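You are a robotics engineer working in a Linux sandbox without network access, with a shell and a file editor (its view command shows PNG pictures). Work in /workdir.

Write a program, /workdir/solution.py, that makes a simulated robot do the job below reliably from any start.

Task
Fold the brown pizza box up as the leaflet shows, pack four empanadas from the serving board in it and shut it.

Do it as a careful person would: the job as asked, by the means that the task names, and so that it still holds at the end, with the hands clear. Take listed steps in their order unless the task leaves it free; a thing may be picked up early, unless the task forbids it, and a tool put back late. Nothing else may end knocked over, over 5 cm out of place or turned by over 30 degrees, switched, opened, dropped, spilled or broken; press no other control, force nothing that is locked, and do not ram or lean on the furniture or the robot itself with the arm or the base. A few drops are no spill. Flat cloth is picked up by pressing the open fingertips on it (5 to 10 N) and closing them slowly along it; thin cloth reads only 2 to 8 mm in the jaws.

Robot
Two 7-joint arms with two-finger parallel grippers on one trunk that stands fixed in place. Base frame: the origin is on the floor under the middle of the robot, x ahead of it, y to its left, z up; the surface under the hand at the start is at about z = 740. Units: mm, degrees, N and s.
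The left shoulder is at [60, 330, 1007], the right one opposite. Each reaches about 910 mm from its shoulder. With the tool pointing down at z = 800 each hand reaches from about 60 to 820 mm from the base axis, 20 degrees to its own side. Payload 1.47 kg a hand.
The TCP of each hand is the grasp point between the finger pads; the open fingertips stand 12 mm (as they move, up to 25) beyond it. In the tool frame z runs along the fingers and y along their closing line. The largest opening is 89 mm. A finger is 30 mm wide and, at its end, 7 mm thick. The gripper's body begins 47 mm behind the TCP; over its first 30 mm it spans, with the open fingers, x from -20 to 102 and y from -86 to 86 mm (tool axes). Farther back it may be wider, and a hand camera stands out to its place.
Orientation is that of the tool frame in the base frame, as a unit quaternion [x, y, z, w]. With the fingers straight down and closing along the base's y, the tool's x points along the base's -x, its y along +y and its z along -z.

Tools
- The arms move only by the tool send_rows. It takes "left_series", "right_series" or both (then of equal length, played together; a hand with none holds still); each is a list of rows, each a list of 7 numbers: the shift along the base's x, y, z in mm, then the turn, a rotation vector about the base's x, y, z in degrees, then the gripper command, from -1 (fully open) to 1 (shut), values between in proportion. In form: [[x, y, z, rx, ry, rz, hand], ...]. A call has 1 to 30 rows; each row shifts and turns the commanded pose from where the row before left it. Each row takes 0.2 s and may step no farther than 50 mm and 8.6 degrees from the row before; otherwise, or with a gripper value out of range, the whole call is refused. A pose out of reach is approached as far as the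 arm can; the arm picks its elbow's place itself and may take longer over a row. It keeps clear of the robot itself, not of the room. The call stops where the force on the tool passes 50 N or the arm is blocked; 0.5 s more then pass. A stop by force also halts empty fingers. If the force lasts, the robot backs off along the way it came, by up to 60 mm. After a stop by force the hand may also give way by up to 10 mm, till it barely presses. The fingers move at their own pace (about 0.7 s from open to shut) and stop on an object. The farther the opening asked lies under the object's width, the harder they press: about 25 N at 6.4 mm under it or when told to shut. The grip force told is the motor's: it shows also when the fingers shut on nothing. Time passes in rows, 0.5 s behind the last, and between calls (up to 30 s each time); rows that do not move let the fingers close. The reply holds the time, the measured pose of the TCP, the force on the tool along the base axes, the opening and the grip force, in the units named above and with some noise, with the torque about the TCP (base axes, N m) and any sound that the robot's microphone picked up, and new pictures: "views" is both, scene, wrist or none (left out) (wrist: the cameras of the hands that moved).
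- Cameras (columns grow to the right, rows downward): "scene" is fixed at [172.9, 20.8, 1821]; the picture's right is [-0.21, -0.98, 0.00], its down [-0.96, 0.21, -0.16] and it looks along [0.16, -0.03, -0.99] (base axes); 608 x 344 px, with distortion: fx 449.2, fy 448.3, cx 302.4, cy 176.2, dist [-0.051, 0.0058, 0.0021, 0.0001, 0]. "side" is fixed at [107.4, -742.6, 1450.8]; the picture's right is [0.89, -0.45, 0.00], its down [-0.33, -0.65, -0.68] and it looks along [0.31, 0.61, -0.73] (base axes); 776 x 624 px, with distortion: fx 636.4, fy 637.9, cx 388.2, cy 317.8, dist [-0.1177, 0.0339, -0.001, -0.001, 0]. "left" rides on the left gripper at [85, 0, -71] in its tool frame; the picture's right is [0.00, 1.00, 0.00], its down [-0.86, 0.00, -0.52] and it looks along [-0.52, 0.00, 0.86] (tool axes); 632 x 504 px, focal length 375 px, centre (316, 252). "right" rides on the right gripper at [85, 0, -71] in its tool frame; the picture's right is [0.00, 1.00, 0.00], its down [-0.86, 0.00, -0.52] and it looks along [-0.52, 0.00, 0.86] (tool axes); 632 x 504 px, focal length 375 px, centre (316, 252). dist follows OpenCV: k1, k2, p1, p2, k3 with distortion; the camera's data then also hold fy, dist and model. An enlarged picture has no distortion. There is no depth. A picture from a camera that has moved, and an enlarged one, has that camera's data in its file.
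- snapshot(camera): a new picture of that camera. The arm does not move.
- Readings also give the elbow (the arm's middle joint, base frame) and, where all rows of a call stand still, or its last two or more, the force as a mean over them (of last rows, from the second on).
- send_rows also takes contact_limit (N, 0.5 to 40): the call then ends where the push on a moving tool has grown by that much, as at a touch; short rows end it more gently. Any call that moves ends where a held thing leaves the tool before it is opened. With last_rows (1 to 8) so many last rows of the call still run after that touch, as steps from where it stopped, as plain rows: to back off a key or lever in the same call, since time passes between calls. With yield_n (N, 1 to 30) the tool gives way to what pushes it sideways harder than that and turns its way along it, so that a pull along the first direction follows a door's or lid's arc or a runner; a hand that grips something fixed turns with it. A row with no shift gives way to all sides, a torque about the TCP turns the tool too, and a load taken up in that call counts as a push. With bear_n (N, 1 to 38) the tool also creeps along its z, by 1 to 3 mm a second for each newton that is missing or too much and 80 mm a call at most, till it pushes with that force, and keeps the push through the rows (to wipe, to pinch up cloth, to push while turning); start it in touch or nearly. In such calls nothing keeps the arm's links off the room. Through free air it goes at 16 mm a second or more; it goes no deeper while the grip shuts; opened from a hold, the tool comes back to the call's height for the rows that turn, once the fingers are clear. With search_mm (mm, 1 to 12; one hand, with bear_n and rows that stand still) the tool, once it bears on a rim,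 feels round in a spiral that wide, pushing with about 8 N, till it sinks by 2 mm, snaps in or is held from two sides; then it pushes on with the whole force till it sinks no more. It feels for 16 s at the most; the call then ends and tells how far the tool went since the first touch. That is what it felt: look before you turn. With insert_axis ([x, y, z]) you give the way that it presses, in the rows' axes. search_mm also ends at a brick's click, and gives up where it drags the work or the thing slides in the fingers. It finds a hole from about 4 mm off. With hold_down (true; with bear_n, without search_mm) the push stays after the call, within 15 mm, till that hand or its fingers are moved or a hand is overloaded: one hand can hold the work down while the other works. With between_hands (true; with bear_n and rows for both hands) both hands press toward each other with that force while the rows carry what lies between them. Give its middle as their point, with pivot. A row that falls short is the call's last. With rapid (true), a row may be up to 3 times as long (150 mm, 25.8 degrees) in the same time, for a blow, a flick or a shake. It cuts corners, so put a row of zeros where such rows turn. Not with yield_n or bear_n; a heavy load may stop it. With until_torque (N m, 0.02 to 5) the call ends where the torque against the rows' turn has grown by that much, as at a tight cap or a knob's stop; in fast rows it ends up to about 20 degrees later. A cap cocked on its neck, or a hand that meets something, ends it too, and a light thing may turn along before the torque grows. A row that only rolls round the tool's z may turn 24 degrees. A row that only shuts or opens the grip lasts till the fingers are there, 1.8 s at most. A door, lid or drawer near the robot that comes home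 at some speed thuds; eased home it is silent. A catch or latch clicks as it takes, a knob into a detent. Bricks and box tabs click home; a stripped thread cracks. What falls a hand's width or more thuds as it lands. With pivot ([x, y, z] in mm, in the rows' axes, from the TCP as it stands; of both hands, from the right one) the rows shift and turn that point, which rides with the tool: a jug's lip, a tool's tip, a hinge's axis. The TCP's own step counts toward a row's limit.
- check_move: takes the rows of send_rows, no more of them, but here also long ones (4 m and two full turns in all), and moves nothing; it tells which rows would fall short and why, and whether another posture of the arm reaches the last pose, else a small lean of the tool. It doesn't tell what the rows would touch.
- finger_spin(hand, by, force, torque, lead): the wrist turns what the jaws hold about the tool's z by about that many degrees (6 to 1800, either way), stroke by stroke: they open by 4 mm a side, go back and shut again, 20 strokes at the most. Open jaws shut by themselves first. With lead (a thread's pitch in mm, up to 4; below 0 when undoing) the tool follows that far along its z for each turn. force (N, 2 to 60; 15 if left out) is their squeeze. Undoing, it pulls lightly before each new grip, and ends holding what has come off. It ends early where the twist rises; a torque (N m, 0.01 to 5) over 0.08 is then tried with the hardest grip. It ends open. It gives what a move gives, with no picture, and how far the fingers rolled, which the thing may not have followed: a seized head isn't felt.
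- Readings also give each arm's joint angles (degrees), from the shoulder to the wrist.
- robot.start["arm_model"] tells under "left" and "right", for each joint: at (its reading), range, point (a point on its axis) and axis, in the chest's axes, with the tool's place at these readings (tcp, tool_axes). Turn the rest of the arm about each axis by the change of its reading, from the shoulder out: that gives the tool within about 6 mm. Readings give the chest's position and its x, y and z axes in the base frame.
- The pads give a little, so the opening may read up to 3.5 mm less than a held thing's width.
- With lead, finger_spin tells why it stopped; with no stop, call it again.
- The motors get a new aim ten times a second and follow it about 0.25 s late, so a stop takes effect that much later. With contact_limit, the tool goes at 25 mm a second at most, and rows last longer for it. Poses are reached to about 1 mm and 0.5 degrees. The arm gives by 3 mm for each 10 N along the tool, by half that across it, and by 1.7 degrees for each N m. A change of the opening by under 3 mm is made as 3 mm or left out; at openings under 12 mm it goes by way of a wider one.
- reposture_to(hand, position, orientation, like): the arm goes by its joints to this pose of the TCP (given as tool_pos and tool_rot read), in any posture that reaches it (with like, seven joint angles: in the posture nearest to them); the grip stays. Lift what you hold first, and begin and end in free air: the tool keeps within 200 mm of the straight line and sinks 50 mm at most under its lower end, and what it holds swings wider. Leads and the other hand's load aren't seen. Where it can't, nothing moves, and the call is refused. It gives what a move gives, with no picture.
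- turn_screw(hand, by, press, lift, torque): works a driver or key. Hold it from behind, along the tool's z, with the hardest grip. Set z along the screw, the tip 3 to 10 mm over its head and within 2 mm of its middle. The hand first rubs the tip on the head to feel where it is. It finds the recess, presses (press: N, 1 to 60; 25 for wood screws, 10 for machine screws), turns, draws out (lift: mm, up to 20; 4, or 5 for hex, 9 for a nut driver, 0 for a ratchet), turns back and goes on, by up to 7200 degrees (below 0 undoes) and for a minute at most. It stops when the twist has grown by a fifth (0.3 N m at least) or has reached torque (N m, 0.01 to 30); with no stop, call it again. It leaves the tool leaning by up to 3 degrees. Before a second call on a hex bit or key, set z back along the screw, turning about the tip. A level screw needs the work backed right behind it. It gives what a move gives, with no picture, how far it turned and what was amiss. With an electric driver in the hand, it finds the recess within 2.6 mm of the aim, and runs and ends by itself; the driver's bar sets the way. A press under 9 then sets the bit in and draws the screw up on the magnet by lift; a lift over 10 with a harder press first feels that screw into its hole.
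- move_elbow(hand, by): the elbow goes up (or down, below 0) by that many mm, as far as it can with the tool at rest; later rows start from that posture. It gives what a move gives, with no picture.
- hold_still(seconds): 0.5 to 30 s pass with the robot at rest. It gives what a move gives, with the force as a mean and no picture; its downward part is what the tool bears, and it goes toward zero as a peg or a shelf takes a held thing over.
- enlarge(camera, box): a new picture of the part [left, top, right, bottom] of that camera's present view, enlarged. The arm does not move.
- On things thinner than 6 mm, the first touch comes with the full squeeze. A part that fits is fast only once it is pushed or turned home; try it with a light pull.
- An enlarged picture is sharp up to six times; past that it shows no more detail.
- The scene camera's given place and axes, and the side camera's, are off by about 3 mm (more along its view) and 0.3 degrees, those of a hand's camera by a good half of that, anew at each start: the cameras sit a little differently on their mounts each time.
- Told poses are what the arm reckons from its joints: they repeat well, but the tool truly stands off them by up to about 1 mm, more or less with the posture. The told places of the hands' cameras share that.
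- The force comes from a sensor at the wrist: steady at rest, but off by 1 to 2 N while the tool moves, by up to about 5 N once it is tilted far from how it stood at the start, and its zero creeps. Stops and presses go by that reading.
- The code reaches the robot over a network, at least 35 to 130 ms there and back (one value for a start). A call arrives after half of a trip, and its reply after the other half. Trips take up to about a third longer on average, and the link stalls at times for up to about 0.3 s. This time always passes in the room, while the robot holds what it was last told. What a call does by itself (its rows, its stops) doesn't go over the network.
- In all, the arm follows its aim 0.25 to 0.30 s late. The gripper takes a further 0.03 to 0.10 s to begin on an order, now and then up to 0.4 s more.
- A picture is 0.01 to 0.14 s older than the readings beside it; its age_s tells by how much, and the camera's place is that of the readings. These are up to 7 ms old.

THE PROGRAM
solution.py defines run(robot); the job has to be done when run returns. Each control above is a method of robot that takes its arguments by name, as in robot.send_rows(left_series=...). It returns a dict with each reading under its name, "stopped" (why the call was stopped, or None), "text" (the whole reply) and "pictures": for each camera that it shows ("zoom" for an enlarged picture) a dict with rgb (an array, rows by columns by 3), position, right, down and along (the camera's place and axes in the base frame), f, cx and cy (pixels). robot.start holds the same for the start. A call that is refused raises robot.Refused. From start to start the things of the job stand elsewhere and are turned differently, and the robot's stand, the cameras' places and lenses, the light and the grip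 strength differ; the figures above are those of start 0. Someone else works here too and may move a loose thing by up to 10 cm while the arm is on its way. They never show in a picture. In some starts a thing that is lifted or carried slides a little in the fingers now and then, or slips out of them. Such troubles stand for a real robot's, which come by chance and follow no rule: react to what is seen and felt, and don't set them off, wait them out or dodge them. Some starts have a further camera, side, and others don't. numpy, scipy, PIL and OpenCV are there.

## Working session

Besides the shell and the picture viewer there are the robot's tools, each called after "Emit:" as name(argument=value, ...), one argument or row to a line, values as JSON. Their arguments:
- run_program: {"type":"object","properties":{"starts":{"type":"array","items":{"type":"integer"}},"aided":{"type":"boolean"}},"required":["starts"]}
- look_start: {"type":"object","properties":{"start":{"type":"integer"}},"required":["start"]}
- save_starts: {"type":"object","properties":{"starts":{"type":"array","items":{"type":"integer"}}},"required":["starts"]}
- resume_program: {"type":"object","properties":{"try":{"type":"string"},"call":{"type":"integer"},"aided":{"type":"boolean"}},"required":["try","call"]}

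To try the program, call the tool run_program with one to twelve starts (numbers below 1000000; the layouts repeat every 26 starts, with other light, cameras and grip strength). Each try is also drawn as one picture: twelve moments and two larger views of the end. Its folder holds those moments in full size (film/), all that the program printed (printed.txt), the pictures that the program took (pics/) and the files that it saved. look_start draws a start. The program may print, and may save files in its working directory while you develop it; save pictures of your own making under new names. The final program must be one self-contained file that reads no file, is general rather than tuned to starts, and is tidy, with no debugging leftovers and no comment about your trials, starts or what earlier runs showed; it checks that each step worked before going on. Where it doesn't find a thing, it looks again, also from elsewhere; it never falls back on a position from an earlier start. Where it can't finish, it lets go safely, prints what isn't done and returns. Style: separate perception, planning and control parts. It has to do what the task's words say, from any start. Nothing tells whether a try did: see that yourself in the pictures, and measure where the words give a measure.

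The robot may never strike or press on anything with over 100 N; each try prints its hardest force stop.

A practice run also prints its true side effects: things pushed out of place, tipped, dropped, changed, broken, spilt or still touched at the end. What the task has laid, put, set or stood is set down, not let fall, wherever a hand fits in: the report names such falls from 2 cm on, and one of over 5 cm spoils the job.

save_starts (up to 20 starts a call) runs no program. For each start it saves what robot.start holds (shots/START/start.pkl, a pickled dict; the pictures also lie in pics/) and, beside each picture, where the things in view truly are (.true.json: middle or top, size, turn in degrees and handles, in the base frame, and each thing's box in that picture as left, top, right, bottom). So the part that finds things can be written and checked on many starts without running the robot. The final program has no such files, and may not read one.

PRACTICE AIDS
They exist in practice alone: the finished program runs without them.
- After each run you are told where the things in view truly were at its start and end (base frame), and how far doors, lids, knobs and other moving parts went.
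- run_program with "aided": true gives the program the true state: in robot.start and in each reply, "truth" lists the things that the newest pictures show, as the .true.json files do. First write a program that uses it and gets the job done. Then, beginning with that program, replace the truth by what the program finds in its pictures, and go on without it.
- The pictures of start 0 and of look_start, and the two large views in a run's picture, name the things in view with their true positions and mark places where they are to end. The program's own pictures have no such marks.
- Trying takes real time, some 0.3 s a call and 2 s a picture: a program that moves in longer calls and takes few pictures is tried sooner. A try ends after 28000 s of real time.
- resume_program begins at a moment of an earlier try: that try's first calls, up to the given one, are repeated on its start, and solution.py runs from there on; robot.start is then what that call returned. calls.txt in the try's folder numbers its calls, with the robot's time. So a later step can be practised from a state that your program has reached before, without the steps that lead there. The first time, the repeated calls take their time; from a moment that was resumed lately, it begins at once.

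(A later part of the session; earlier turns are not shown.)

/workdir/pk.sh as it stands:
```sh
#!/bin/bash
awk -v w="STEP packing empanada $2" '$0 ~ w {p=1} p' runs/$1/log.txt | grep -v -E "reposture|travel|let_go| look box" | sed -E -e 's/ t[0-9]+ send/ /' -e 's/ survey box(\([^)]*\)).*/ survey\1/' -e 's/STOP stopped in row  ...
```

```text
truly, parts that move: brown pizza box front wall turns from 90 (shut) to 0 (open) degrees: -0 at the start, -0 to 90.8 on the way, 89.4 at the end; brown pizza box back wall turns from 90 (shut) to 0 (open) degrees: -0 at the start, -0 to 90.5 on the way, 87.4 at the end; brown pizza box wall top turns from 90 (shut) to 0 (open) degrees: -0 at the start, -0.9 to 97.9 on the way, 83.6 at the end; brown pizza box left side turns from 90 (shut) to 0 (open) degrees: 0 at the start, 0 to 161 on the way, 89.6 at the end; brown pizza box right side turns from 90 (shut) to 0 (open) degrees: 0 at the start, 0 to 161.2 on the way, 89.3 at the end; brown pizza box inner wall turns from 90 (shut) to 0 (open) degrees: -0 at the start, -1.3 to 108.5 on the way, 95.5 at the end; brown pizza box left back ear turns from 90 (shut) to 0 (open) degrees: 0 at the start, -78.2 to 163.8 on the way, 89.4 at the end; brown pizza box left front ear turns from 90 (shut) to 0 (open) degrees: -0 at the start, -78.3 to 166.4 on the way, 89.6 at the end
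Trouble with packing empanada 2: the empanada isn't where it was
Trouble with packing empanada 4: the empanada has slipped out
The box is packed and shut.

start 44: the program ran to its end; ended at 776 s after 428 calls; force stops 0; side effects: none; picture: runs/052_start44/film.png
truly, at the start (base frame, mm): brown pizza box middle [461.0, -176.0, 741.0], turned -147.0 degrees; empanada middle [573.0, 198.0, 766.0], turned -117.0 degrees; brown pizza box inside top [462.0, -178.0, 743.0], turned -147.0 degrees; empanada middle [712.0, 137.0, 766.0], turned -115.0 degrees; empanada middle [640.0, 162.0, 766.0], turned -110.0 degrees; empanada middle [499.0, 219.0, 766.0], turned -108.0 degrees; brown pizza box front wall middle [403.0, -88.0, 741.0], turned to -0.0 degrees (shut 90.0, open 0.0); brown pizza box wall top middle [388.0, -65.0, 741.0], turned to -0.0 degrees (shut 90.0, open 0.0); brown pizza box inner wall middle [373.0, -42.0, 741.0], turned to -0.0 degrees (shut 90.0, open 0.0); brown pizza box right front ear middle [280.0, -166.0, 741.0], turned to -0.0 degrees (shut 90.0, open 0.0); brown pizza box right side middle [339.0, -256.0, 741.0], turned to 0.0 degrees (shut 90.0, open 0.0); serving board middle [604.0, 180.0, 746.0], turned -112.0 degrees; brown pizza box left front ear middle [524.0, -6.0, 741.0], turned to -0.0 degrees (shut 90.0, open 0.0); brown pizza box back wall middle [519.0, -264.0, 741.0], turned to -0.0 degrees (shut 90.0, open 0.0); brown pizza box right back ear middle [397.0, -344.0, 741.0], turned to 0.0 degrees (shut 90.0, open 0.0); brown pizza box left side middle [583.0, -96.0, 741.0], turned to 0.0 degrees (shut 90.0, open 0.0)
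truly, at the end (base frame, mm): brown pizza box inside top [471.0, -114.0, 743.0], turned 180.0 degrees; brown pizza box back wall middle [471.0, -195.0, 766.0], turned to 87.3 degrees (shut 90.0, open 0.0); brown pizza box wall top middle [471.0, -34.0, 790.0], turned to 84.1 degrees (shut 90.0, open 0.0); brown pizza box lid middle [471.0, -120.0, 790.0], turned to 92.4 degrees (shut 90.0, open 0.0)
truly, parts that move: brown pizza box front wall turns from 90 (shut) to 0 (open) degrees: -0 at the start, -0 to 90.7 on the way, 89.4 at the end; brown pizza box wall top turns from 90 (shut) to 0 (open) degrees: -0 at the start, -0.1 to 97.8 on the way, 84.1 at the end; brown pizza box inner wall turns from 90 (shut) to 0 (open) degrees: -0 at the start, -0 to 109.1 on the way, 95 at the end; brown pizza box right front ear turns from 90 (shut) to 0 (open) degrees: -0 at the start, -78.9 to 167.6 on the way, 89.6 at the end; brown pizza box right side turns from 90 (shut) to 0 (open) degrees: 0 at the start, 0 to 161.4 on the way, 90.1 at the end; brown pizza box left front ear turns from 90 (shut) to 0 (open) degrees: -0 at the start, -78.9 to 167.8 on the way, 89.6 at the end; brown pizza box back wall turns from 90 (shut) to 0 (open) degrees: -0 at the start, -0 to 90.5 on the way, 87.3 at the end; brown pizza box right back ear turns from 90 (shut) to 0 (open) degrees: 0 at the start, -78.9 to 167.8 on the way, 89.4 at the end
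The box is packed and shut.

start 103: the program ran to its end; ended at 1096 s after 600 calls; force stops 0; side effects: none; picture: runs/052_start103/film.png
truly, at the start (base frame, mm): brown pizza box middle [389.0, -224.0, 741.0], turned -167.0 degrees; empanada middle [457.0, 98.0, 766.0], turned -169.0 degrees; brown pizza box inside top [390.0, -225.0, 743.0], turned -167.0 degrees; empanada middle [452.0, 175.0, 766.0], turned -176.0 degrees; empanada middle [432.0, 248.0, 766.0], turned -167.0 degrees; empanada middle [474.0, 24.0, 766.0], turned -174.0 degrees; serving board middle [453.0, 139.0, 746.0], turned -171.0 degrees; brown pizza box back wall middle [414.0, -327.0, 741.0], turned to -0.0 degrees (shut 90.0, open 0.0); brown pizza box front wall middle [365.0, -121.0, 741.0], turned to -0.0 degrees (shut 90.0, open 0.0); brown pizza box left side middle [531.0, -190.0, 741.0], turned to 0.0 degrees (shut 90.0, open 0.0); brown pizza box wall top middle [359.0, -94.0, 741.0], turned to -0.0 degrees (shut 90.0, open 0.0); brown pizza box right side middle [248.0, -257.0, 741.0], turned to 0.0 degrees (shut 90.0, open 0.0); brown pizza box inner wall middle [353.0, -68.0, 741.0], turned to -0.0 degrees (shut 90.0, open 0.0); brown pizza box left back ear middle [555.0, -293.0, 741.0], turned to 0.0 degrees (shut 90.0, open 0.0); brown pizza box left front ear middle [506.0, -86.0, 741.0], turned to -0.0 degrees (shut 90.0, open 0.0); leaflet middle [693.0, -219.0, 873.0], turned -82.0 degrees
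truly, at the end (base frame, mm): brown pizza box middle [360.0, -211.0, 741.0], turned -177.0 degrees; empanada middle [488.0, -70.0, 754.0], turned -169.0 degrees; brown pizza box inside top [360.0, -213.0, 743.0], turned -177.0 degrees; empanada middle [452.0, 175.0, 766.0], turned -176.0 degrees; empanada middle [432.0, 248.0, 766.0], turned -167.0 degrees; empanada middle [457.0, 98.0, 766.0], turned -169.0 degrees; brown pizza box left front ear middle [448.0, -127.0, 766.0], turned to 89.6 degrees (shut 90.0, open 0.0); brown pizza box wall top middle [356.0, -132.0, 790.0], turned to 82.3 degrees (shut 90.0, open 0.0); brown pizza box lid flap middle [373.0, -451.0, 882.0], turned to 49.9 degrees (shut 90.0, open 0.0); brown pizza box front wall middle [356.0, -129.0, 766.0], turned to 89.4 degrees (shut 90.0, open 0.0); brown pizza box inner wall middle [356.0, -136.0, 767.0], turned to 96.8 degrees (shut 90.0, open 0.0); brown pizza box left side middle [482.0, -204.0, 766.0], turned to 89.3 degrees (shut 90.0, open 0.0); serving board middle [453.0, 139.0, 746.0], turned -171.0 degrees; brown pizza box left lid wing middle [487.0, -377.0, 828.0], turned to 89.2 degrees (shut 90.0, open 0.0); leaflet middle [693.0, -219.0, 873.0], turned -82.0 degrees; brown pizza box lid middle [370.0, -393.0, 812.0], turned to 15.4 degrees (shut 90.0, open 0.0)
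truly, parts that move: brown pizza box back wall turns from 90 (shut) to 0 (open) degrees: -0 at the start, -0 to 83.4 on the way, 25.5 at the end; brown pizza box front wall turns from 90 (shut) to 0 (open) degrees: -0 at the start, -0 to 90.7 on the way, 89.4 at the end; brown pizza box left side turns from 90 (shut) to 0 (open) degrees: 0 at the start, 0 to 160.7 on the way, 89.3 at the end; brown pizza box wall top turns from 90 (shut) to 0 (open) degrees: -0 at the start, -0.3 to 97.8 on the way, 82.3 at the end; brown pizza box right side turns from 90 (shut) to 0 (open) degrees: 0 at the start, 0 to 161.7 on the way, 89.7 at the end; brown pizza box inner wall turns from 90 (shut) to 0 (open) degrees: -0 at the start, -0.6 to 108.8 on the way, 96.8 at the end; brown pizza box left back ear turns from 90 (shut) to 0 (open) degrees: 0 at the start, -77.1 to 163.7 on the way, 83.7 at the end; brown pizza box left front ear turns from 90 (shut) to 0 (open) degrees: -0 at the start, -77.1 to 166.9 on the way, 89.6 at the end
Trouble with folding the front ears in: a move was cut short: out of reach
Trouble drawing the left hand back: a move was cut short: out of reach
Trouble with folding the front ears in: a move was cut short: out of reach
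Trouble drawing the left hand back: a move was cut short: out of reach
Trouble with folding the front ears in: a move was cut short: out of reach
Trouble drawing the left hand back: a move was cut short: out of reach
Trouble with folding the front ears in: a move was cut short: out of reach
Trouble drawing the left hand back: a move was cut short: out of reach
Trouble with folding and locking the front wall: the front wall slips off the fingers
Trouble with packing empanada 1: the empanada was hemmed in
Trouble with packing empanada 1: the empanada was hemmed in
Trouble with packing empanada 1: the empanada has slipped out
Trouble with packing empanada 1: the empanada was hemmed in
Trouble with packing empanada 1: the empanada was hemmed in
Trouble with packing empanada 1: the empanada was hemmed in
Not done: packing empanada 1; packing empanada 2; packing empanada 3; packing empanada 4; shutting the box
```

```bash
cd /workdir; for s in 78 80 83 85 88 91; do echo "== $s"; grep -h "^G" runs/052_start$s/log.txt | sed -E 's/4([0-9]\.[0-9])\//\1\//g' | cut -c1-520; done
```

```text
== 78
G 44.3 5.4/2.2^5.4/2.2w1.0 5.4/2.2^5.4/1.9w0.6 4.6/2.5^4.6/2.1w1.1 4.6/0.5L^4.6/0.8w1.1 4.3/1.6^4.3/1.7w0.6 4.6/0.8^4.6/0.4w0.8 4.6/0.1^4.6/1.2w1.1 4.3/1.2^4.3/1.5w0.6 4.6/0.4^4.6/1.0w0.6 4.6/0.6^4.6/0.2w-0.6 ASK43.5 4.3/1.2^3.2/0.4w-2.4 ASK42.7 3.2/2.4^3.2/2.5w0.7 3.2/0.3L^3.2/1.9w0.7 0.3/20.0^L2.8/0.8w0.8 3.2/0.7^3.2/0.6w0.3 ASK41.9
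G 45.3 6.1/0.4^6.1/0.6w0.6 5.7/1.7^5.7/1.0w0.9 6.1/0.4^6.1/1.0w0.7 6.1/0.3^6.1/0.2w0.7 5.7/1.2^5.7/1.4w0.6 6.1/0.6^6.1/0.6w0.3 6.1/0.7^6.1/0.3w0.8 5.7/1.4^5.7/0.9w1.2 6.1/0.9^6.1/0.3w0.9 6.1/0.2^5.7/0.1w0.0 ASK44.5 5.7/1.7^5.7/1.2w0.7 5.4/1.6^5.4/1.9w0.7 6.1/0.0L^6.1/0.0w-0.1 ASK43.7 3.9/1.3^3.9/1.5w1.0 4.3/0.7^3.9/1.1w1.0 4.3/0.4^3.9/0.0w0.0 ASK42.9 3.9/1.5^3.9/1.7w1.1
G 44.3 5.4/1.7^5.4/1.5w0.9 5.4/1.8^5.4/2.2w0.6 5.4/2.4^4.6/3.2w1.0 5.4/2.4^5.4/3.3w0.3 ASK43.5 4.6/3.0^4.6/3.1w0.9 4.6/2.9^4.6/2.8w0.7 5.4/3.1^4.6/2.3w0.8 4.6/2.6^4.6/2.6w1.0 4.6/2.7^4.6/3.3w0.8 4.6/3.2^4.6/2.8w0.3 ASK42.7 4.3/4.7^4.3/4.0w0.5 4.6/3.9^4.6/2.8w1.1 4.3/4.5^4.3/4.0w0.8 4.3/3.6^4.3/3.6w0.6 4.3/4.6^4.3/4.5w0.7 4.3/3.0^4.3/3.4w0.6 4.3/5.0^4.3/4.3w0.6
G 43.9 5.4/2.9^5.4/1.9w0.6 5.4/2.4^5.4/2.9w0.4 ASK43.1 4.6/3.7^4.3/3.8w0.8 4.6/2.9^4.6/2.8w1.1 4.6/3.6^4.6/3.7w0.7 4.3/4.6^L2.8/0.0w-0.2 ASK42.3
== 80
G 44.3 5.1/1.9^5.1/1.6w0.9 4.8/2.1^4.8/1.9w0.7 4.5/3.9^4.5/3.3w0.8 4.8/1.7^4.8/1.6w0.6 4.8/2.2^4.8/2.5w0.6 4.5/3.8^4.5/4.2w0.8 5.1/2.2^5.1/2.0w0.9 4.8/2.0^4.8/1.9w0.8 4.5/3.9^4.5/4.2w0.8 5.1/2.4^4.8/2.2w0.7 4.8/2.0^4.8/1.9w0.6 4.0/8.0^L4.5/0.2w0.4 ASK43.5 4.5/2.4^4.5/1.7w1.0 4.0/2.5^4.0/2.3w0.8 1.9/21.9^L3.2/0.1w-0.4 ASK42.7 3.2/1.1^3.2/1.5w0.4 ASK41.9
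G 45.3 5.6/0.8^5.6/1.0w0.2 5.6/1.0^5.6/0.8w0.9 6.1/0.2^5.6/0.1w-0.2 ASK44.5 5.1/2.0^5.1/1.4w0.2 ASK43.7 4.8/2.8^4.5/2.6w1.0 4.8/3.0^4.8/3.1w1.9 4.8/3.0^4.8/2.8w0.7 4.8/2.6^4.8/2.8w0.7 4.8/2.7^4.8/3.5w0.8 4.8/2.1^4.8/2.7w1.1 4.8/2.8^4.8/3.3w0.7 4.8/3.0^4.8/2.4w0.8 4.8/3.2^4.8/2.5w0.7 4.8/2.4^4.8/2.4w1.1 4.8/2.1^4.8/2.4w0.6 4.8/2.9^4.8/3.1w0.7 4.8/2.6^4.8/2.6w0.9
G 44.3 4.8/2.7^4.8/2.1w0.6 4.0/13.2^L4.5/0.0w-0.1 ASK43.5 2.4/15.9^L2.9/0.1w0.3 ASK42.7 2.9/1.4^2.9/1.2w0.6 3.2/1.0^3.2/1.0w0.7 3.2/0.4^3.2/0.9w0.9 3.2/1.1^3.2/1.2w0.9 3.2/1.0^3.2/0.3w0.6 2.9/1.6^2.9/1.3w0.8 3.2/0.7^3.2/0.8w0.7 3.2/0.5^3.2/0.1w0.2 ASK41.9
G 44.8 4.8/0.0^L4.8/0.5w0.6 4.8/0.3^4.8/0.2w0.2 ASK44.0 4.5/1.3^4.5/1.4w1.3 4.5/0.9^4.5/0.6w0.5 4.8/0.8^4.8/1.1w0.9 4.5/1.1^4.5/1.2w1.0 4.5/1.0^4.5/0.9w0.7 4.5/1.3^4.5/1.5w0.4 ASK43.2 4.0/1.3^4.0/1.1w0.6 4.0/2.6^4.0/2.1w0.9 2.4/13.1^L3.5/1.5w0.5 3.5/0.2^3.5/1.3w0.8 3.5/1.6^3.2/1.7w0.9 3.5/1.2^3.5/0.6w0.7 4.0/0.4^3.5/0.1w-0.1 ASK42.4
== 83
G 44.3 5.1/2.5^L4.1/0.1w0.2 ASK43.5 4.4/4.6^4.4/4.8w0.7 4.8/2.5^4.8/3.3w0.5 4.8/2.4^4.8/3.1w0.7 9.3/0.1^4.8/3.8w0.8 4.8/3.2^4.8/3.3w0.5 4.4/3.9^4.4/3.9w0.9 4.8/3.7^4.8/3.2w0.9 4.8/3.2^4.8/2.9w0.7 4.4/4.2^4.4/4.6w0.6 4.8/3.8^4.8/3.8w1.0 4.8/3.1^4.8/2.7w0.6 4.4/4.9^4.4/4.5w1.1 4.4/3.5^4.4/3.1w0.7 4.8/2.8^4.8/3.7w1.0 4.4/4.7^4.4/4.2w1.1 4.8/3.4^4.4/3.4w0.9
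G 45.3 5.5/1.3^5.1/0.1w0.2 5.8/0.2^5.5/0.0w-0.2 ASK44.5 5.1/2.9^5.1/2.7w0.7 5.8/0.1L^5.8/0.0w0.0 ASK43.7 1.6/19.9^L3.0/0.0w0.1 ASK42.9 3.8/1.9^3.8/2.0w1.0 0.9/20.0^L4.4/0.1w0.3 ASK42.1
G 44.3 4.8/4.3^4.4/4.4w0.6 4.8/4.5^4.8/3.9w0.6 4.1/0.2L^4.1/0.0w-0.1 ASK43.5 4.1/1.1^3.8/0.0w0.0 ASK42.7 0.2/20.4^L2.3/0.2w0.0 ASK41.9
G 43.9 5.1/2.7^L3.8/0.1w0.0 ASK43.1 4.4/4.9^4.4/4.5w0.6 4.8/4.0^4.8/3.9w0.6 3.8/2.2L^2.7/0.2w0.2 ASK42.3
== 85
G 44.3 5.2/2.1^5.2/2.2w0.9 5.2/1.9^5.2/2.3w0.8 5.2/2.5^5.2/2.1w0.7 5.2/2.3^5.2/2.6w0.6 5.2/2.4^5.2/2.2w0.8 5.2/2.6^5.2/2.2w0.8 5.2/2.0^5.2/2.6w0.9 5.2/2.2^5.2/2.4w0.7 5.2/2.4^5.2/2.0w0.9 4.8/2.5^4.8/2.2w0.8 4.8/2.7^4.8/2.2w0.5 5.2/2.4^4.8/1.7w0.9 5.2/2.7^5.2/2.6w0.7 4.8/2.4^4.8/2.4w1.1 4.4/7.4^L4.0/0.3w-0.3 ASK43.5 4.8/3.1^4.8/2.6w1.0 4.8/2.3^4.8/2.0w0.9
G 45.3 6.0/0.4^5.6/0.0w-0.1 5.6/0.7^5.6/0.4w0.7 6.0/0.3^5.6/0.1w0.0 ASK44.5 5.2/1.5^5.2/2.1w0.9 4.4/0.1L^4.4/0.1w0.2 ASK43.7 4.4/1.8^4.4/1.5w0.8 3.6/0.1L^3.6/0.8w0.8 4.0/0.4^3.6/0.1w-0.1 ASK42.9 3.6/1.4^3.6/1.4w0.7 0.4/16.2^L2.8/0.0w-0.2 ASK42.1
G 44.3 5.2/2.1^5.2/2.1w0.8 5.2/1.9^5.2/2.2w0.6 5.2/2.6^5.2/1.9w0.8 5.2/2.0^5.2/2.4w0.7 5.2/2.6^4.8/2.1w0.7 5.2/2.4^5.2/2.2w0.7 4.8/2.4^4.8/3.0w0.6 4.8/2.1^4.8/2.2w0.6 5.2/2.6^4.8/2.3w0.7 5.2/2.7^4.8/2.6w1.0 4.8/2.5^5.2/2.3w0.5 4.8/2.6^4.8/1.4w0.6 5.2/3.1^5.2/2.0w0.7 4.8/2.5^4.8/2.0w0.8 5.2/2.5^4.8/2.2w0.8 5.2/2.6^5.2/2.3w0.8 5.2/2.2^4.8/2.0w1.0
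G 44.8 2.4/16.8^L5.2/0.1w0.0 ASK44.0 4.4/0.8^4.4/1.1w0.8 4.4/0.0^4.0/0.1w0.0 ASK43.2 3.6/1.3^3.6/1.8w0.9 2.8/10.6^L3.2/0.1w0.1 ASK42.4
== 88
G 44.3 5.2/1.8^5.2/1.8w0.9 5.2/2.7^5.2/1.8w0.5 5.2/2.6^5.2/2.8w0.6 4.9/2.5^5.2/2.8w0.6 4.6/4.0^4.6/4.0w1.2 5.2/2.2^5.2/2.5w0.6 5.2/2.0^5.2/1.8w1.0 4.9/2.7^4.9/2.1w0.7 4.9/2.3^4.9/2.2w0.8 4.6/0.5L^4.9/0.6w0.6 4.9/0.6^4.9/0.1w0.1 ASK43.5 3.6/0.2L^3.6/0.0w0.1 ASK42.7 3.2/1.2^3.2/1.0w1.0 2.9/1.1^2.9/1.6w0.5 3.2/0.8^3.2/0.4w0.2 ASK41.9
G 45.3 5.5/1.4^5.5/1.5w0.5 5.9/0.9^5.5/1.4w1.0 5.9/0.6^5.5/0.0w0.1 5.9/0.5^5.5/0.0w0.3 ASK44.5 5.2/2.0^5.2/1.8w0.1 ASK43.7 4.9/2.8^4.9/3.3w0.8 4.9/3.1^4.9/2.1w1.1 4.9/2.5^L4.6/1.3w-8.1 ASK42.9 4.6/4.5^4.6/4.0w1.8 3.2/0.9L^3.2/0.8w0.9 3.2/1.2^3.2/0.0w-0.3 ASK42.1
G 44.3 3.9/17.4^L3.6/0.1w0.0 ASK43.5 3.9/0.1^3.6/0.1w0.0 ASK42.7 3.2/0.9^3.2/0.7w0.5 3.2/0.6^2.9/0.1w-0.3 ASK41.9
G 43.9 4.9/2.8^4.9/3.1w1.3 4.9/3.1^4.9/2.6w0.7 4.9/2.8^4.9/2.8w0.9 4.9/2.8^4.9/3.2w1.0 5.2/3.7^5.2/2.2w0.7 4.9/2.2^4.9/2.3w0.5 4.9/2.9^4.9/2.9w0.8 5.2/3.1^5.2/2.8w0.8 4.9/2.5^4.9/2.9w0.9 5.2/3.1^5.2/3.0w0.9 4.9/2.4^4.9/2.4w0.8 5.2/2.7^4.9/3.1w0.6 4.9/2.9^L3.9/0.6w-3.0 ASK43.1 4.6/4.2^4.6/4.1w0.7 3.6/9.6^L3.2/0.1w0.1 ASK42.3
== 91
G 44.3 2.4/21.5^L4.4/0.0w0.1 ASK43.5 4.0/1.5^4.0/1.4w0.7 4.0/0.9^4.0/0.5w0.8 3.6/1.8^3.6/1.3w0.9 4.0/1.4^4.0/0.9w0.8 6.0/0.1L^2.8/0.0w-0.1 ASK42.7 2.8/0.3^2.8/0.1w0.0 ASK41.9
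G 45.3 6.0/0.3^6.0/0.0w-0.1 5.6/1.2^5.6/0.9w0.8 5.6/0.7^5.6/0.6w0.8 6.0/0.9^5.6/0.1w-0.3 ASK44.5 5.2/2.3^5.2/1.7w0.8 4.4/0.0L^4.4/0.1w-0.3 ASK43.7 4.0/0.5^4.0/0.0w0.3 ASK42.9 3.6/0.3^3.6/0.5w0.9 3.2/1.5^3.2/1.1w0.7 3.6/0.7^3.6/0.6w0.5 3.6/0.6^3.6/0.9w0.9 3.2/1.1^3.2/1.6w0.7 3.6/1.0^3.6/0.7w1.0 3.6/0.2^3.6/0.6w0.6 3.2/1.1^3.2/1.3w0.9 3.6/1.1^3.6/1.0w0.6 3.2/2.1^3.2/1.0w0.9
G 44.3 4.8/1.9^4.8/2.4w0.8 4.4/3.2^4.4/3.6w0.6 5.2/1.8^5.2/1.6w0.7 4.8/2.0^4.8/2.1w0.6 4.4/3.4^4.4/3.1w0.4 ASK43.5 4.4/2.1^4.4/2.1w0.5 4.4/2.9^4.4/2.9w0.6 4.4/2.7^L3.2/0.1w-0.1 ASK42.7 4.0/3.9^4.0/4.0w1.1 4.0/6.0^4.0/5.0w0.7 4.0/4.0^L2.4/0.1w0.3 ASK41.9
G 44.8 5.2/1.4^5.2/1.6w0.6 2.4/19.4^L4.4/0.2w-0.1 ASK44.0 4.0/1.1^4.0/0.7w0.8 4.4/0.6^4.0/0.0w0.1 ASK43.2 2.8/0.0L^2.8/0.0w0.1 ASK42.4
```

```bash
cd /workdir && ./pk.sh 052_start43 4 40; ./pk.sh 052_start40 3 24
```

```text
STEP packing empanada 4 call 363 wall 1878
366 *2 measure_empanada |l [-287 -253 72] F[-1 -0 -0] o61.6 
368 *2 pick_up |l [-288 -254 48] F[-1 -0 0] o61.6 
369 *12 pick_up |l [-288 -254 18] F[-1 0 0] o61.6 
370 t682 hold load |l [-288 -254 19] F[-1 0 0] o61.6 z0.00 
371 *1 grip |l [-288 -254 16] F[-1 0 -0] o44.4 LEFT1
372 *2 pick_up |l [-288 -254 25] F[-1 -0 -1] o44.4 
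373 t685 hold load |l [-288 -254 25] F[-1 -0 -1] o44.4 z-0.80 
374 *20 carry |l [53 38 66] F[-1 -0 -0] o44.4 nbe=85 fbe=84 bw=26 
375 t691 hold load |l [53 38 66] F[-1 -0 -0] o44.4 z-0.50 
PRINT Trouble with packing empanada 4: the empanada has slipped out
  381 survey(432.5 -50.9 188.0)
STEP shutting the box call 382 wall 1953
389 *5 shut |r [25 263 93] F[-0 -0 -1] o0.0 nbe=85 bw=26 
390 *2 shut |r [25 248 93] F[-0 0 -0] o0.0 
391 *20 shut |r [25 42 132] F[-1 1 0] o0.0 nbe=90 fbe=90 bw=88 lid=36 
392 *5 shut |r [25 31 96] F[-1 1 2] o0.0 bw=90 lid=53 
393 *5 shut |r [25 29 73] F[-0 -0 2] o0.0 fbe=90 lid=68 
394 *3 shut |l [-25 -125 78] F[-1 0 1] o0.0 
395 *10 shut |l [-25 -81 56] F[-2 -4 0] o0.0 flap=99 lid=69 
396 *5 shut |l [-24 -80 52] F[-1 -4 0] o0.0 |r [24 28 65] F[1 4 6] o0.0 flap=104 lid=77 
397 *5 shut |l [-25 -84 54] F[-1 0 0] o0.0 |r [25 26 55] F[-1 1 2] o0.0 nbe=89 flap=91 bw=88 lid=88 
398 *10 shut |l [-24 -55 89] F[-1 -0 0] o0.0 flap=90 bw=87 lid=89 
399 *11 shut |l [-24 -56 52] F[-1 -0 2] o0.0 nbe=90 nw=89 flap=87 lid=93 
400 *11 shut |l [-24 -165 175] F[-1 0 0] o0.0 |r [25 151 190] F[-1 -0 -0] o0.0 fbe=89 
  406 survey(432.7 -51.4 187.8)
PRINT The box is packed and shut.
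STEP packing empanada 3 call 350 wall 1891
353 *2 measure_empanada |l [-104 -267 72] F[0 -0 -0] o62.0 
355 *2 pick_up |l [-104 -267 49] F[0 -0 0] o62.0 
356 *12 pick_up |l [-104 -267 18] F[0 -0 -0] o62.0 
357 t670 hold load |l [-105 -267 19] F[0 -0 -0] o62.0 z-0.30 
358 *1 grip |l [-104 -267 16] F[0 0 0] o45.2 g1.9 
359 *2 pick_up |l [-105 -267 26] F[0 -0 -1] o45.2 g2.4 
360 *16 carry |l [-89 -174 67] F[0 -0 -0] o43.9 bw=24 LEFT7
361 *10 carry |l [-54 38 68] F[0 -0 -0] o43.9 nbe=85 fw=92 lid=15 
362 t679 hold load |l [-54 38 68] F[-0 -0 -0] o43.9 z-0.20 
PRINT Trouble with packing empanada 3: the empanada has slipped out
  368 survey(472.0 -113.0 180.1)
372 *2 measure_empanada |l [-103 -228 72] F[-0 -0 -0] o62.4 
374 *2 pick_up |l [-102 -228 49] F[0 -1 -0] o62.4 
375 *12 pick_up |l [-103 -228 19] F[0 -0 -0] o62.4 
376 t702 hold load |l [-102 -228 19] F[0 -1 0] o62.4 z0.00 
377 *1 grip |l [-102 -228 16] F[0 -0 0] o45.2 g1.9 
378 *2 pick_up |l [-102 -228 26] F[-0 -0 -1] o45.2 g2.6 
379 *14 carry |l [-54 39 67] F[-0 -1 -1] o45.2 g2.2 nbe=85 fw=92 bw=24 lid=15 
382 *3 set_down |l [-54 39 39] F[-0 -1 -1] o45.2 g2.0 
383 *9 set_down |l [-54 39 7] F[0 -0 -1] o45.2 g2.4 
384 *1 grip |l [-54 39 9] F[-0 -0 0] o54.0 
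385 *6 set_down |l [-54 39 135] F[0 -1 -0] o54.0 flap=49 
  390 survey(471.8 -113.0 180.1)
```

```bash
cd /workdir && grep -n "SLIDE\|survey box\|STEP\|OUT OF\|REFUSED" runs/052_start103/log.txt | sed -n 10,42p | cut -c1-130; ./pk.sh 052_start103 1 48
```

```text
132:STEP folding the back ears in call 130 wall 690
133:  SLIDE to 400.0 -330.0 196.0
151:  149 survey box(400.3 -343.7 196.6) ns=88 fs=86 nfe=-39 ffe=-28 nbe=-38 fbe=-36 TRUE(401.0 -343.0 197.0) || ns=87 fs=86 ffe=-
172:  170 survey box(401.2 -345.7 196.5) ns=83 fs=81 nfe=-39 ffe=-28 nbe=82 fbe=82 TRUE(402.0 -345.0 197.0) || ns=82 fs=80 nfe=-38
173:STEP folding the front ears in call 170 wall 917
177:  175 survey box(401.2 -345.5 196.6) ns=83 fs=80 nfe=-39 ffe=-28 nbe=82 fbe=82 TRUE(402.0 -345.0 197.0) || ns=82 fs=80 ffe=-28
178:  SLIDE to 360.0 -230.0 184.0
196:  194 survey box(359.1 -225.5 184.1) ns=84 fs=80 nfe=-38 ffe=-29 nbe=82 fbe=82 TRUE(360.0 -224.0 184.0) || fs=80 nbe=84 fbe=84
204:REFUSED reposture_to reposture<travel<fold_ears it found no way there; nothing moved
206:203 t385 send*4 travel<fold_ears<HOOK |l [177 -100 153] F[1 -0 0] o0.0 nfe=-38 STOP OUT OF REACH clock: 385.2
212:204 t387 send*11 let_go<HOOK |l [177 -100 156] F[1 0 0] o13.6 STOP OUT OF REACH clock: 387.1
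222:  210 survey box(359.5 -224.2 184.0) ns=84 fs=80 nfe=-38 ffe=-30 nbe=82 fbe=82 TRUE(360.0 -224.0 184.0) || fs=80 nbe=84 fbe=84
230:REFUSED reposture_to reposture<travel<fold_ears it found no way there; nothing moved
232:219 t418 send*4 travel<fold_ears<HOOK |l [177 -99 153] F[1 -0 0] o0.0 nfe=-38 STOP OUT OF REACH clock: 417.6
238:220 t420 send*11 let_go<HOOK |l [177 -100 161] F[1 -0 0] o14.0 STOP OUT OF REACH clock: 419.5
248:  226 survey box(360.1 -223.2 184.0) ns=84 fs=80 nfe=-39 ffe=-29 nbe=82 fbe=82 TRUE(361.0 -223.0 184.0) || fs=80 nbe=84 fbe=84
256:REFUSED reposture_to reposture<travel<fold_ears it found no way there; nothing moved
258:235 t450 send*4 travel<fold_ears<HOOK |l [178 -96 151] F[0 -0 0] o0.0 nfe=-38 STOP OUT OF REACH clock: 449.8
264:236 t452 send*11 let_go<HOOK |l [178 -96 158] F[1 0 0] o14.0 STOP OUT OF REACH clock: 451.6
274:  242 survey box(360.9 -222.9 184.0) ns=84 fs=80 nfe=-39 ffe=-29 nbe=81 fbe=82 TRUE(362.0 -222.0 184.0) || fs=80 nbe=84 fbe=84
282:REFUSED reposture_to reposture<travel<fold_ears it found no way there; nothing moved
284:251 t481 send*4 travel<fold_ears<HOOK |l [178 -93 151] F[1 -0 0] o0.0 nfe=-38 STOP OUT OF REACH clock: 481.4
290:252 t483 send*11 let_go<HOOK |l [178 -93 154] F[1 -0 0] o14.0 STOP OUT OF REACH clock: 483.2
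300:  258 survey box(361.2 -222.3 183.9) ns=84 fs=80 nfe=-39 ffe=-30 nbe=81 fbe=82 TRUE(362.0 -222.0 184.0) || fs=80 nbe=84 fbe=84
324:  282 survey box(363.2 -221.2 184.2) ns=89 fs=88 nfe=87 ffe=87 nbe=81 fbe=82 TRUE(364.0 -220.0 184.0) || ns=88 fs=88 nfe=85 ff
325:STEP folding and locking the front wall call 282 wall 1479
365:  322 survey box(364.5 -221.0 184.1) ns=89 fs=87 nfe=89 ffe=89 nbe=81 fbe=82 top=3 TRUE(365.0 -221.0 184.0) || fs=87 nbe=84 fb
407:  366 survey box(366.4 -221.8 184.2) nbe=83 fbe=82 TRUE(367.0 -220.0 184.0) || nbe=84 fbe=84
408:STEP raising the back wall call 366 wall 2030
412:  371 survey box(366.1 -220.9 184.0) nbe=83 fbe=82 TRUE(366.0 -220.0 184.0) || nbe=84 fbe=84
439:  399 survey box(366.7 -220.8 184.3) nbe=83 fbe=83 bw=28 lid=19 TRUE(367.0 -221.0 184.0) || nbe=84 fbe=84 bw=31
440:STEP folding the lid's far wing call 400 wall 2236
459:  421 survey box(366.9 -222.9 183.8) nbe=83 fbe=83 fw=89 bw=27 lid=18 TRUE(367.0 -223.0 184.0) || nbe=84 fbe=84 bw=29
STEP packing empanada 1 call 457 wall 2685
458 *7 release |l [9 -41 126] F[2 0 0] o88.8 
  462 survey(367.8 -224.6 184.2)
  SLIDE to 360.0 -210.0 184.0
468 *3 approach |l [15 -79 95] F[2 0 0] o30.0 
469 *14 approach |l [15 -79 30] F[2 0 0] o30.0 
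470 *14 slide |l [23 -94 25] F[2 1 0] o9.6 bw=26 
471 *9 slide |l [16 -78 156] F[1 0 0] o30.0 
  476 survey(359.2 -209.5 183.9)
480 *2 measure_empanada |l [-130 -224 74] F[1 1 1] o61.6 
482 *2 pick_up |l [-129 -224 49] F[2 0 1] o61.6 
483 *12 pick_up |l [-130 -224 20] F[2 0 1] o61.6 
484 t916 hold load |l [-130 -224 20] F[2 0 1] o61.6 z0.80 
485 *1 grip |l [-130 -224 16] F[2 1 2] o42.8 g22.6 
486 *2 pick_up |l [-130 -224 25] F[2 1 0] o46.4 LEFT2
487 *1 pick_up |l [-129 -224 26] F[1 1 0] o43.6 
488 t920 hold load |l [-129 -224 26] F[1 1 0] o43.6 z0.50 
489 *6 pick_up |l [-129 -224 19] F[1 1 1] o61.6 
490 *7 draw_aside |l [-130 -196 19] F[2 0 1] o61.6 
491 *1 draw_aside |l [-130 -196 19] F[1 1 1] o61.6 
492 *6 draw_aside |l [-131 -180 18] F[2 0 1] o61.6 
493 *2 draw_aside |l [-131 -183 27] F[2 1 0] o61.6 
PRINT Trouble with packing empanada 1: the empanada was hemmed in
  499 survey(359.1 -209.4 183.9)
503 *2 measure_empanada |l [-131 -188 72] F[2 1 0] o62.0 
505 *2 pick_up |l [-131 -188 48] F[1 1 0] o62.0 
506 *12 pick_up |l [-131 -188 18] F[1 1 1] o62.0 
507 t950 hold load |l [-131 -188 19] F[2 1 1] o62.0 z0.80 
508 *1 grip |l [-131 -188 16] F[2 0 0] o44.0 
509 *2 pick_up |l [-131 -188 25] F[1 1 0] o44.0 
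510 t954 hold load |l [-131 -188 25] F[1 1 0] o44.0 z0.40 
511 *6 pick_up |l [-131 -188 18] F[1 1 1] o62.0 
512 *8 draw_aside |l [-134 -159 19] F[2 0 1] o62.0 bw=26 
513 *1 draw_aside |l [-134 -160 18] F[1 0 0] o62.0 
514 *6 draw_aside |l [-134 -144 19] F[1 -0 2] o62.4 
515 *2 draw_aside |l [-133 -147 26] F[1 1 0] o62.0 
PRINT Trouble with packing empanada 1: the empanada was hemmed in
  521 survey(359.1 -209.4 183.9)
525 *2 measure_empanada |l [-135 -158 72] F[2 0 0] o62.0 bw=26 
527 *2 pick_up |l [-136 -158 49] F[2 1 1] o62.0 
528 *12 pick_up |l [-136 -158 19] F[1 1 1] o62.0 
529 t985 hold load |l [-136 -158 19] F[1 1 1] o62.0 z0.80 
530 *1 grip |l [-136 -158 16] F[1 1 1] o44.0 
531 *2 pick_up |l [-135 -158 26] F[2 0 0] o44.0 
532 t988 hold load |l [-135 -158 26] F[1 1 0] o44.0 z0.10 
533 *10 carry |l [-54 -23 67] F[1 1 0] o44.0 nbe=84 
534 t992 hold load |l [-54 -23 67] F[2 1 0] o44.0 z0.40 
PRINT Trouble with packing empanada 1: the empanada has slipped out
```

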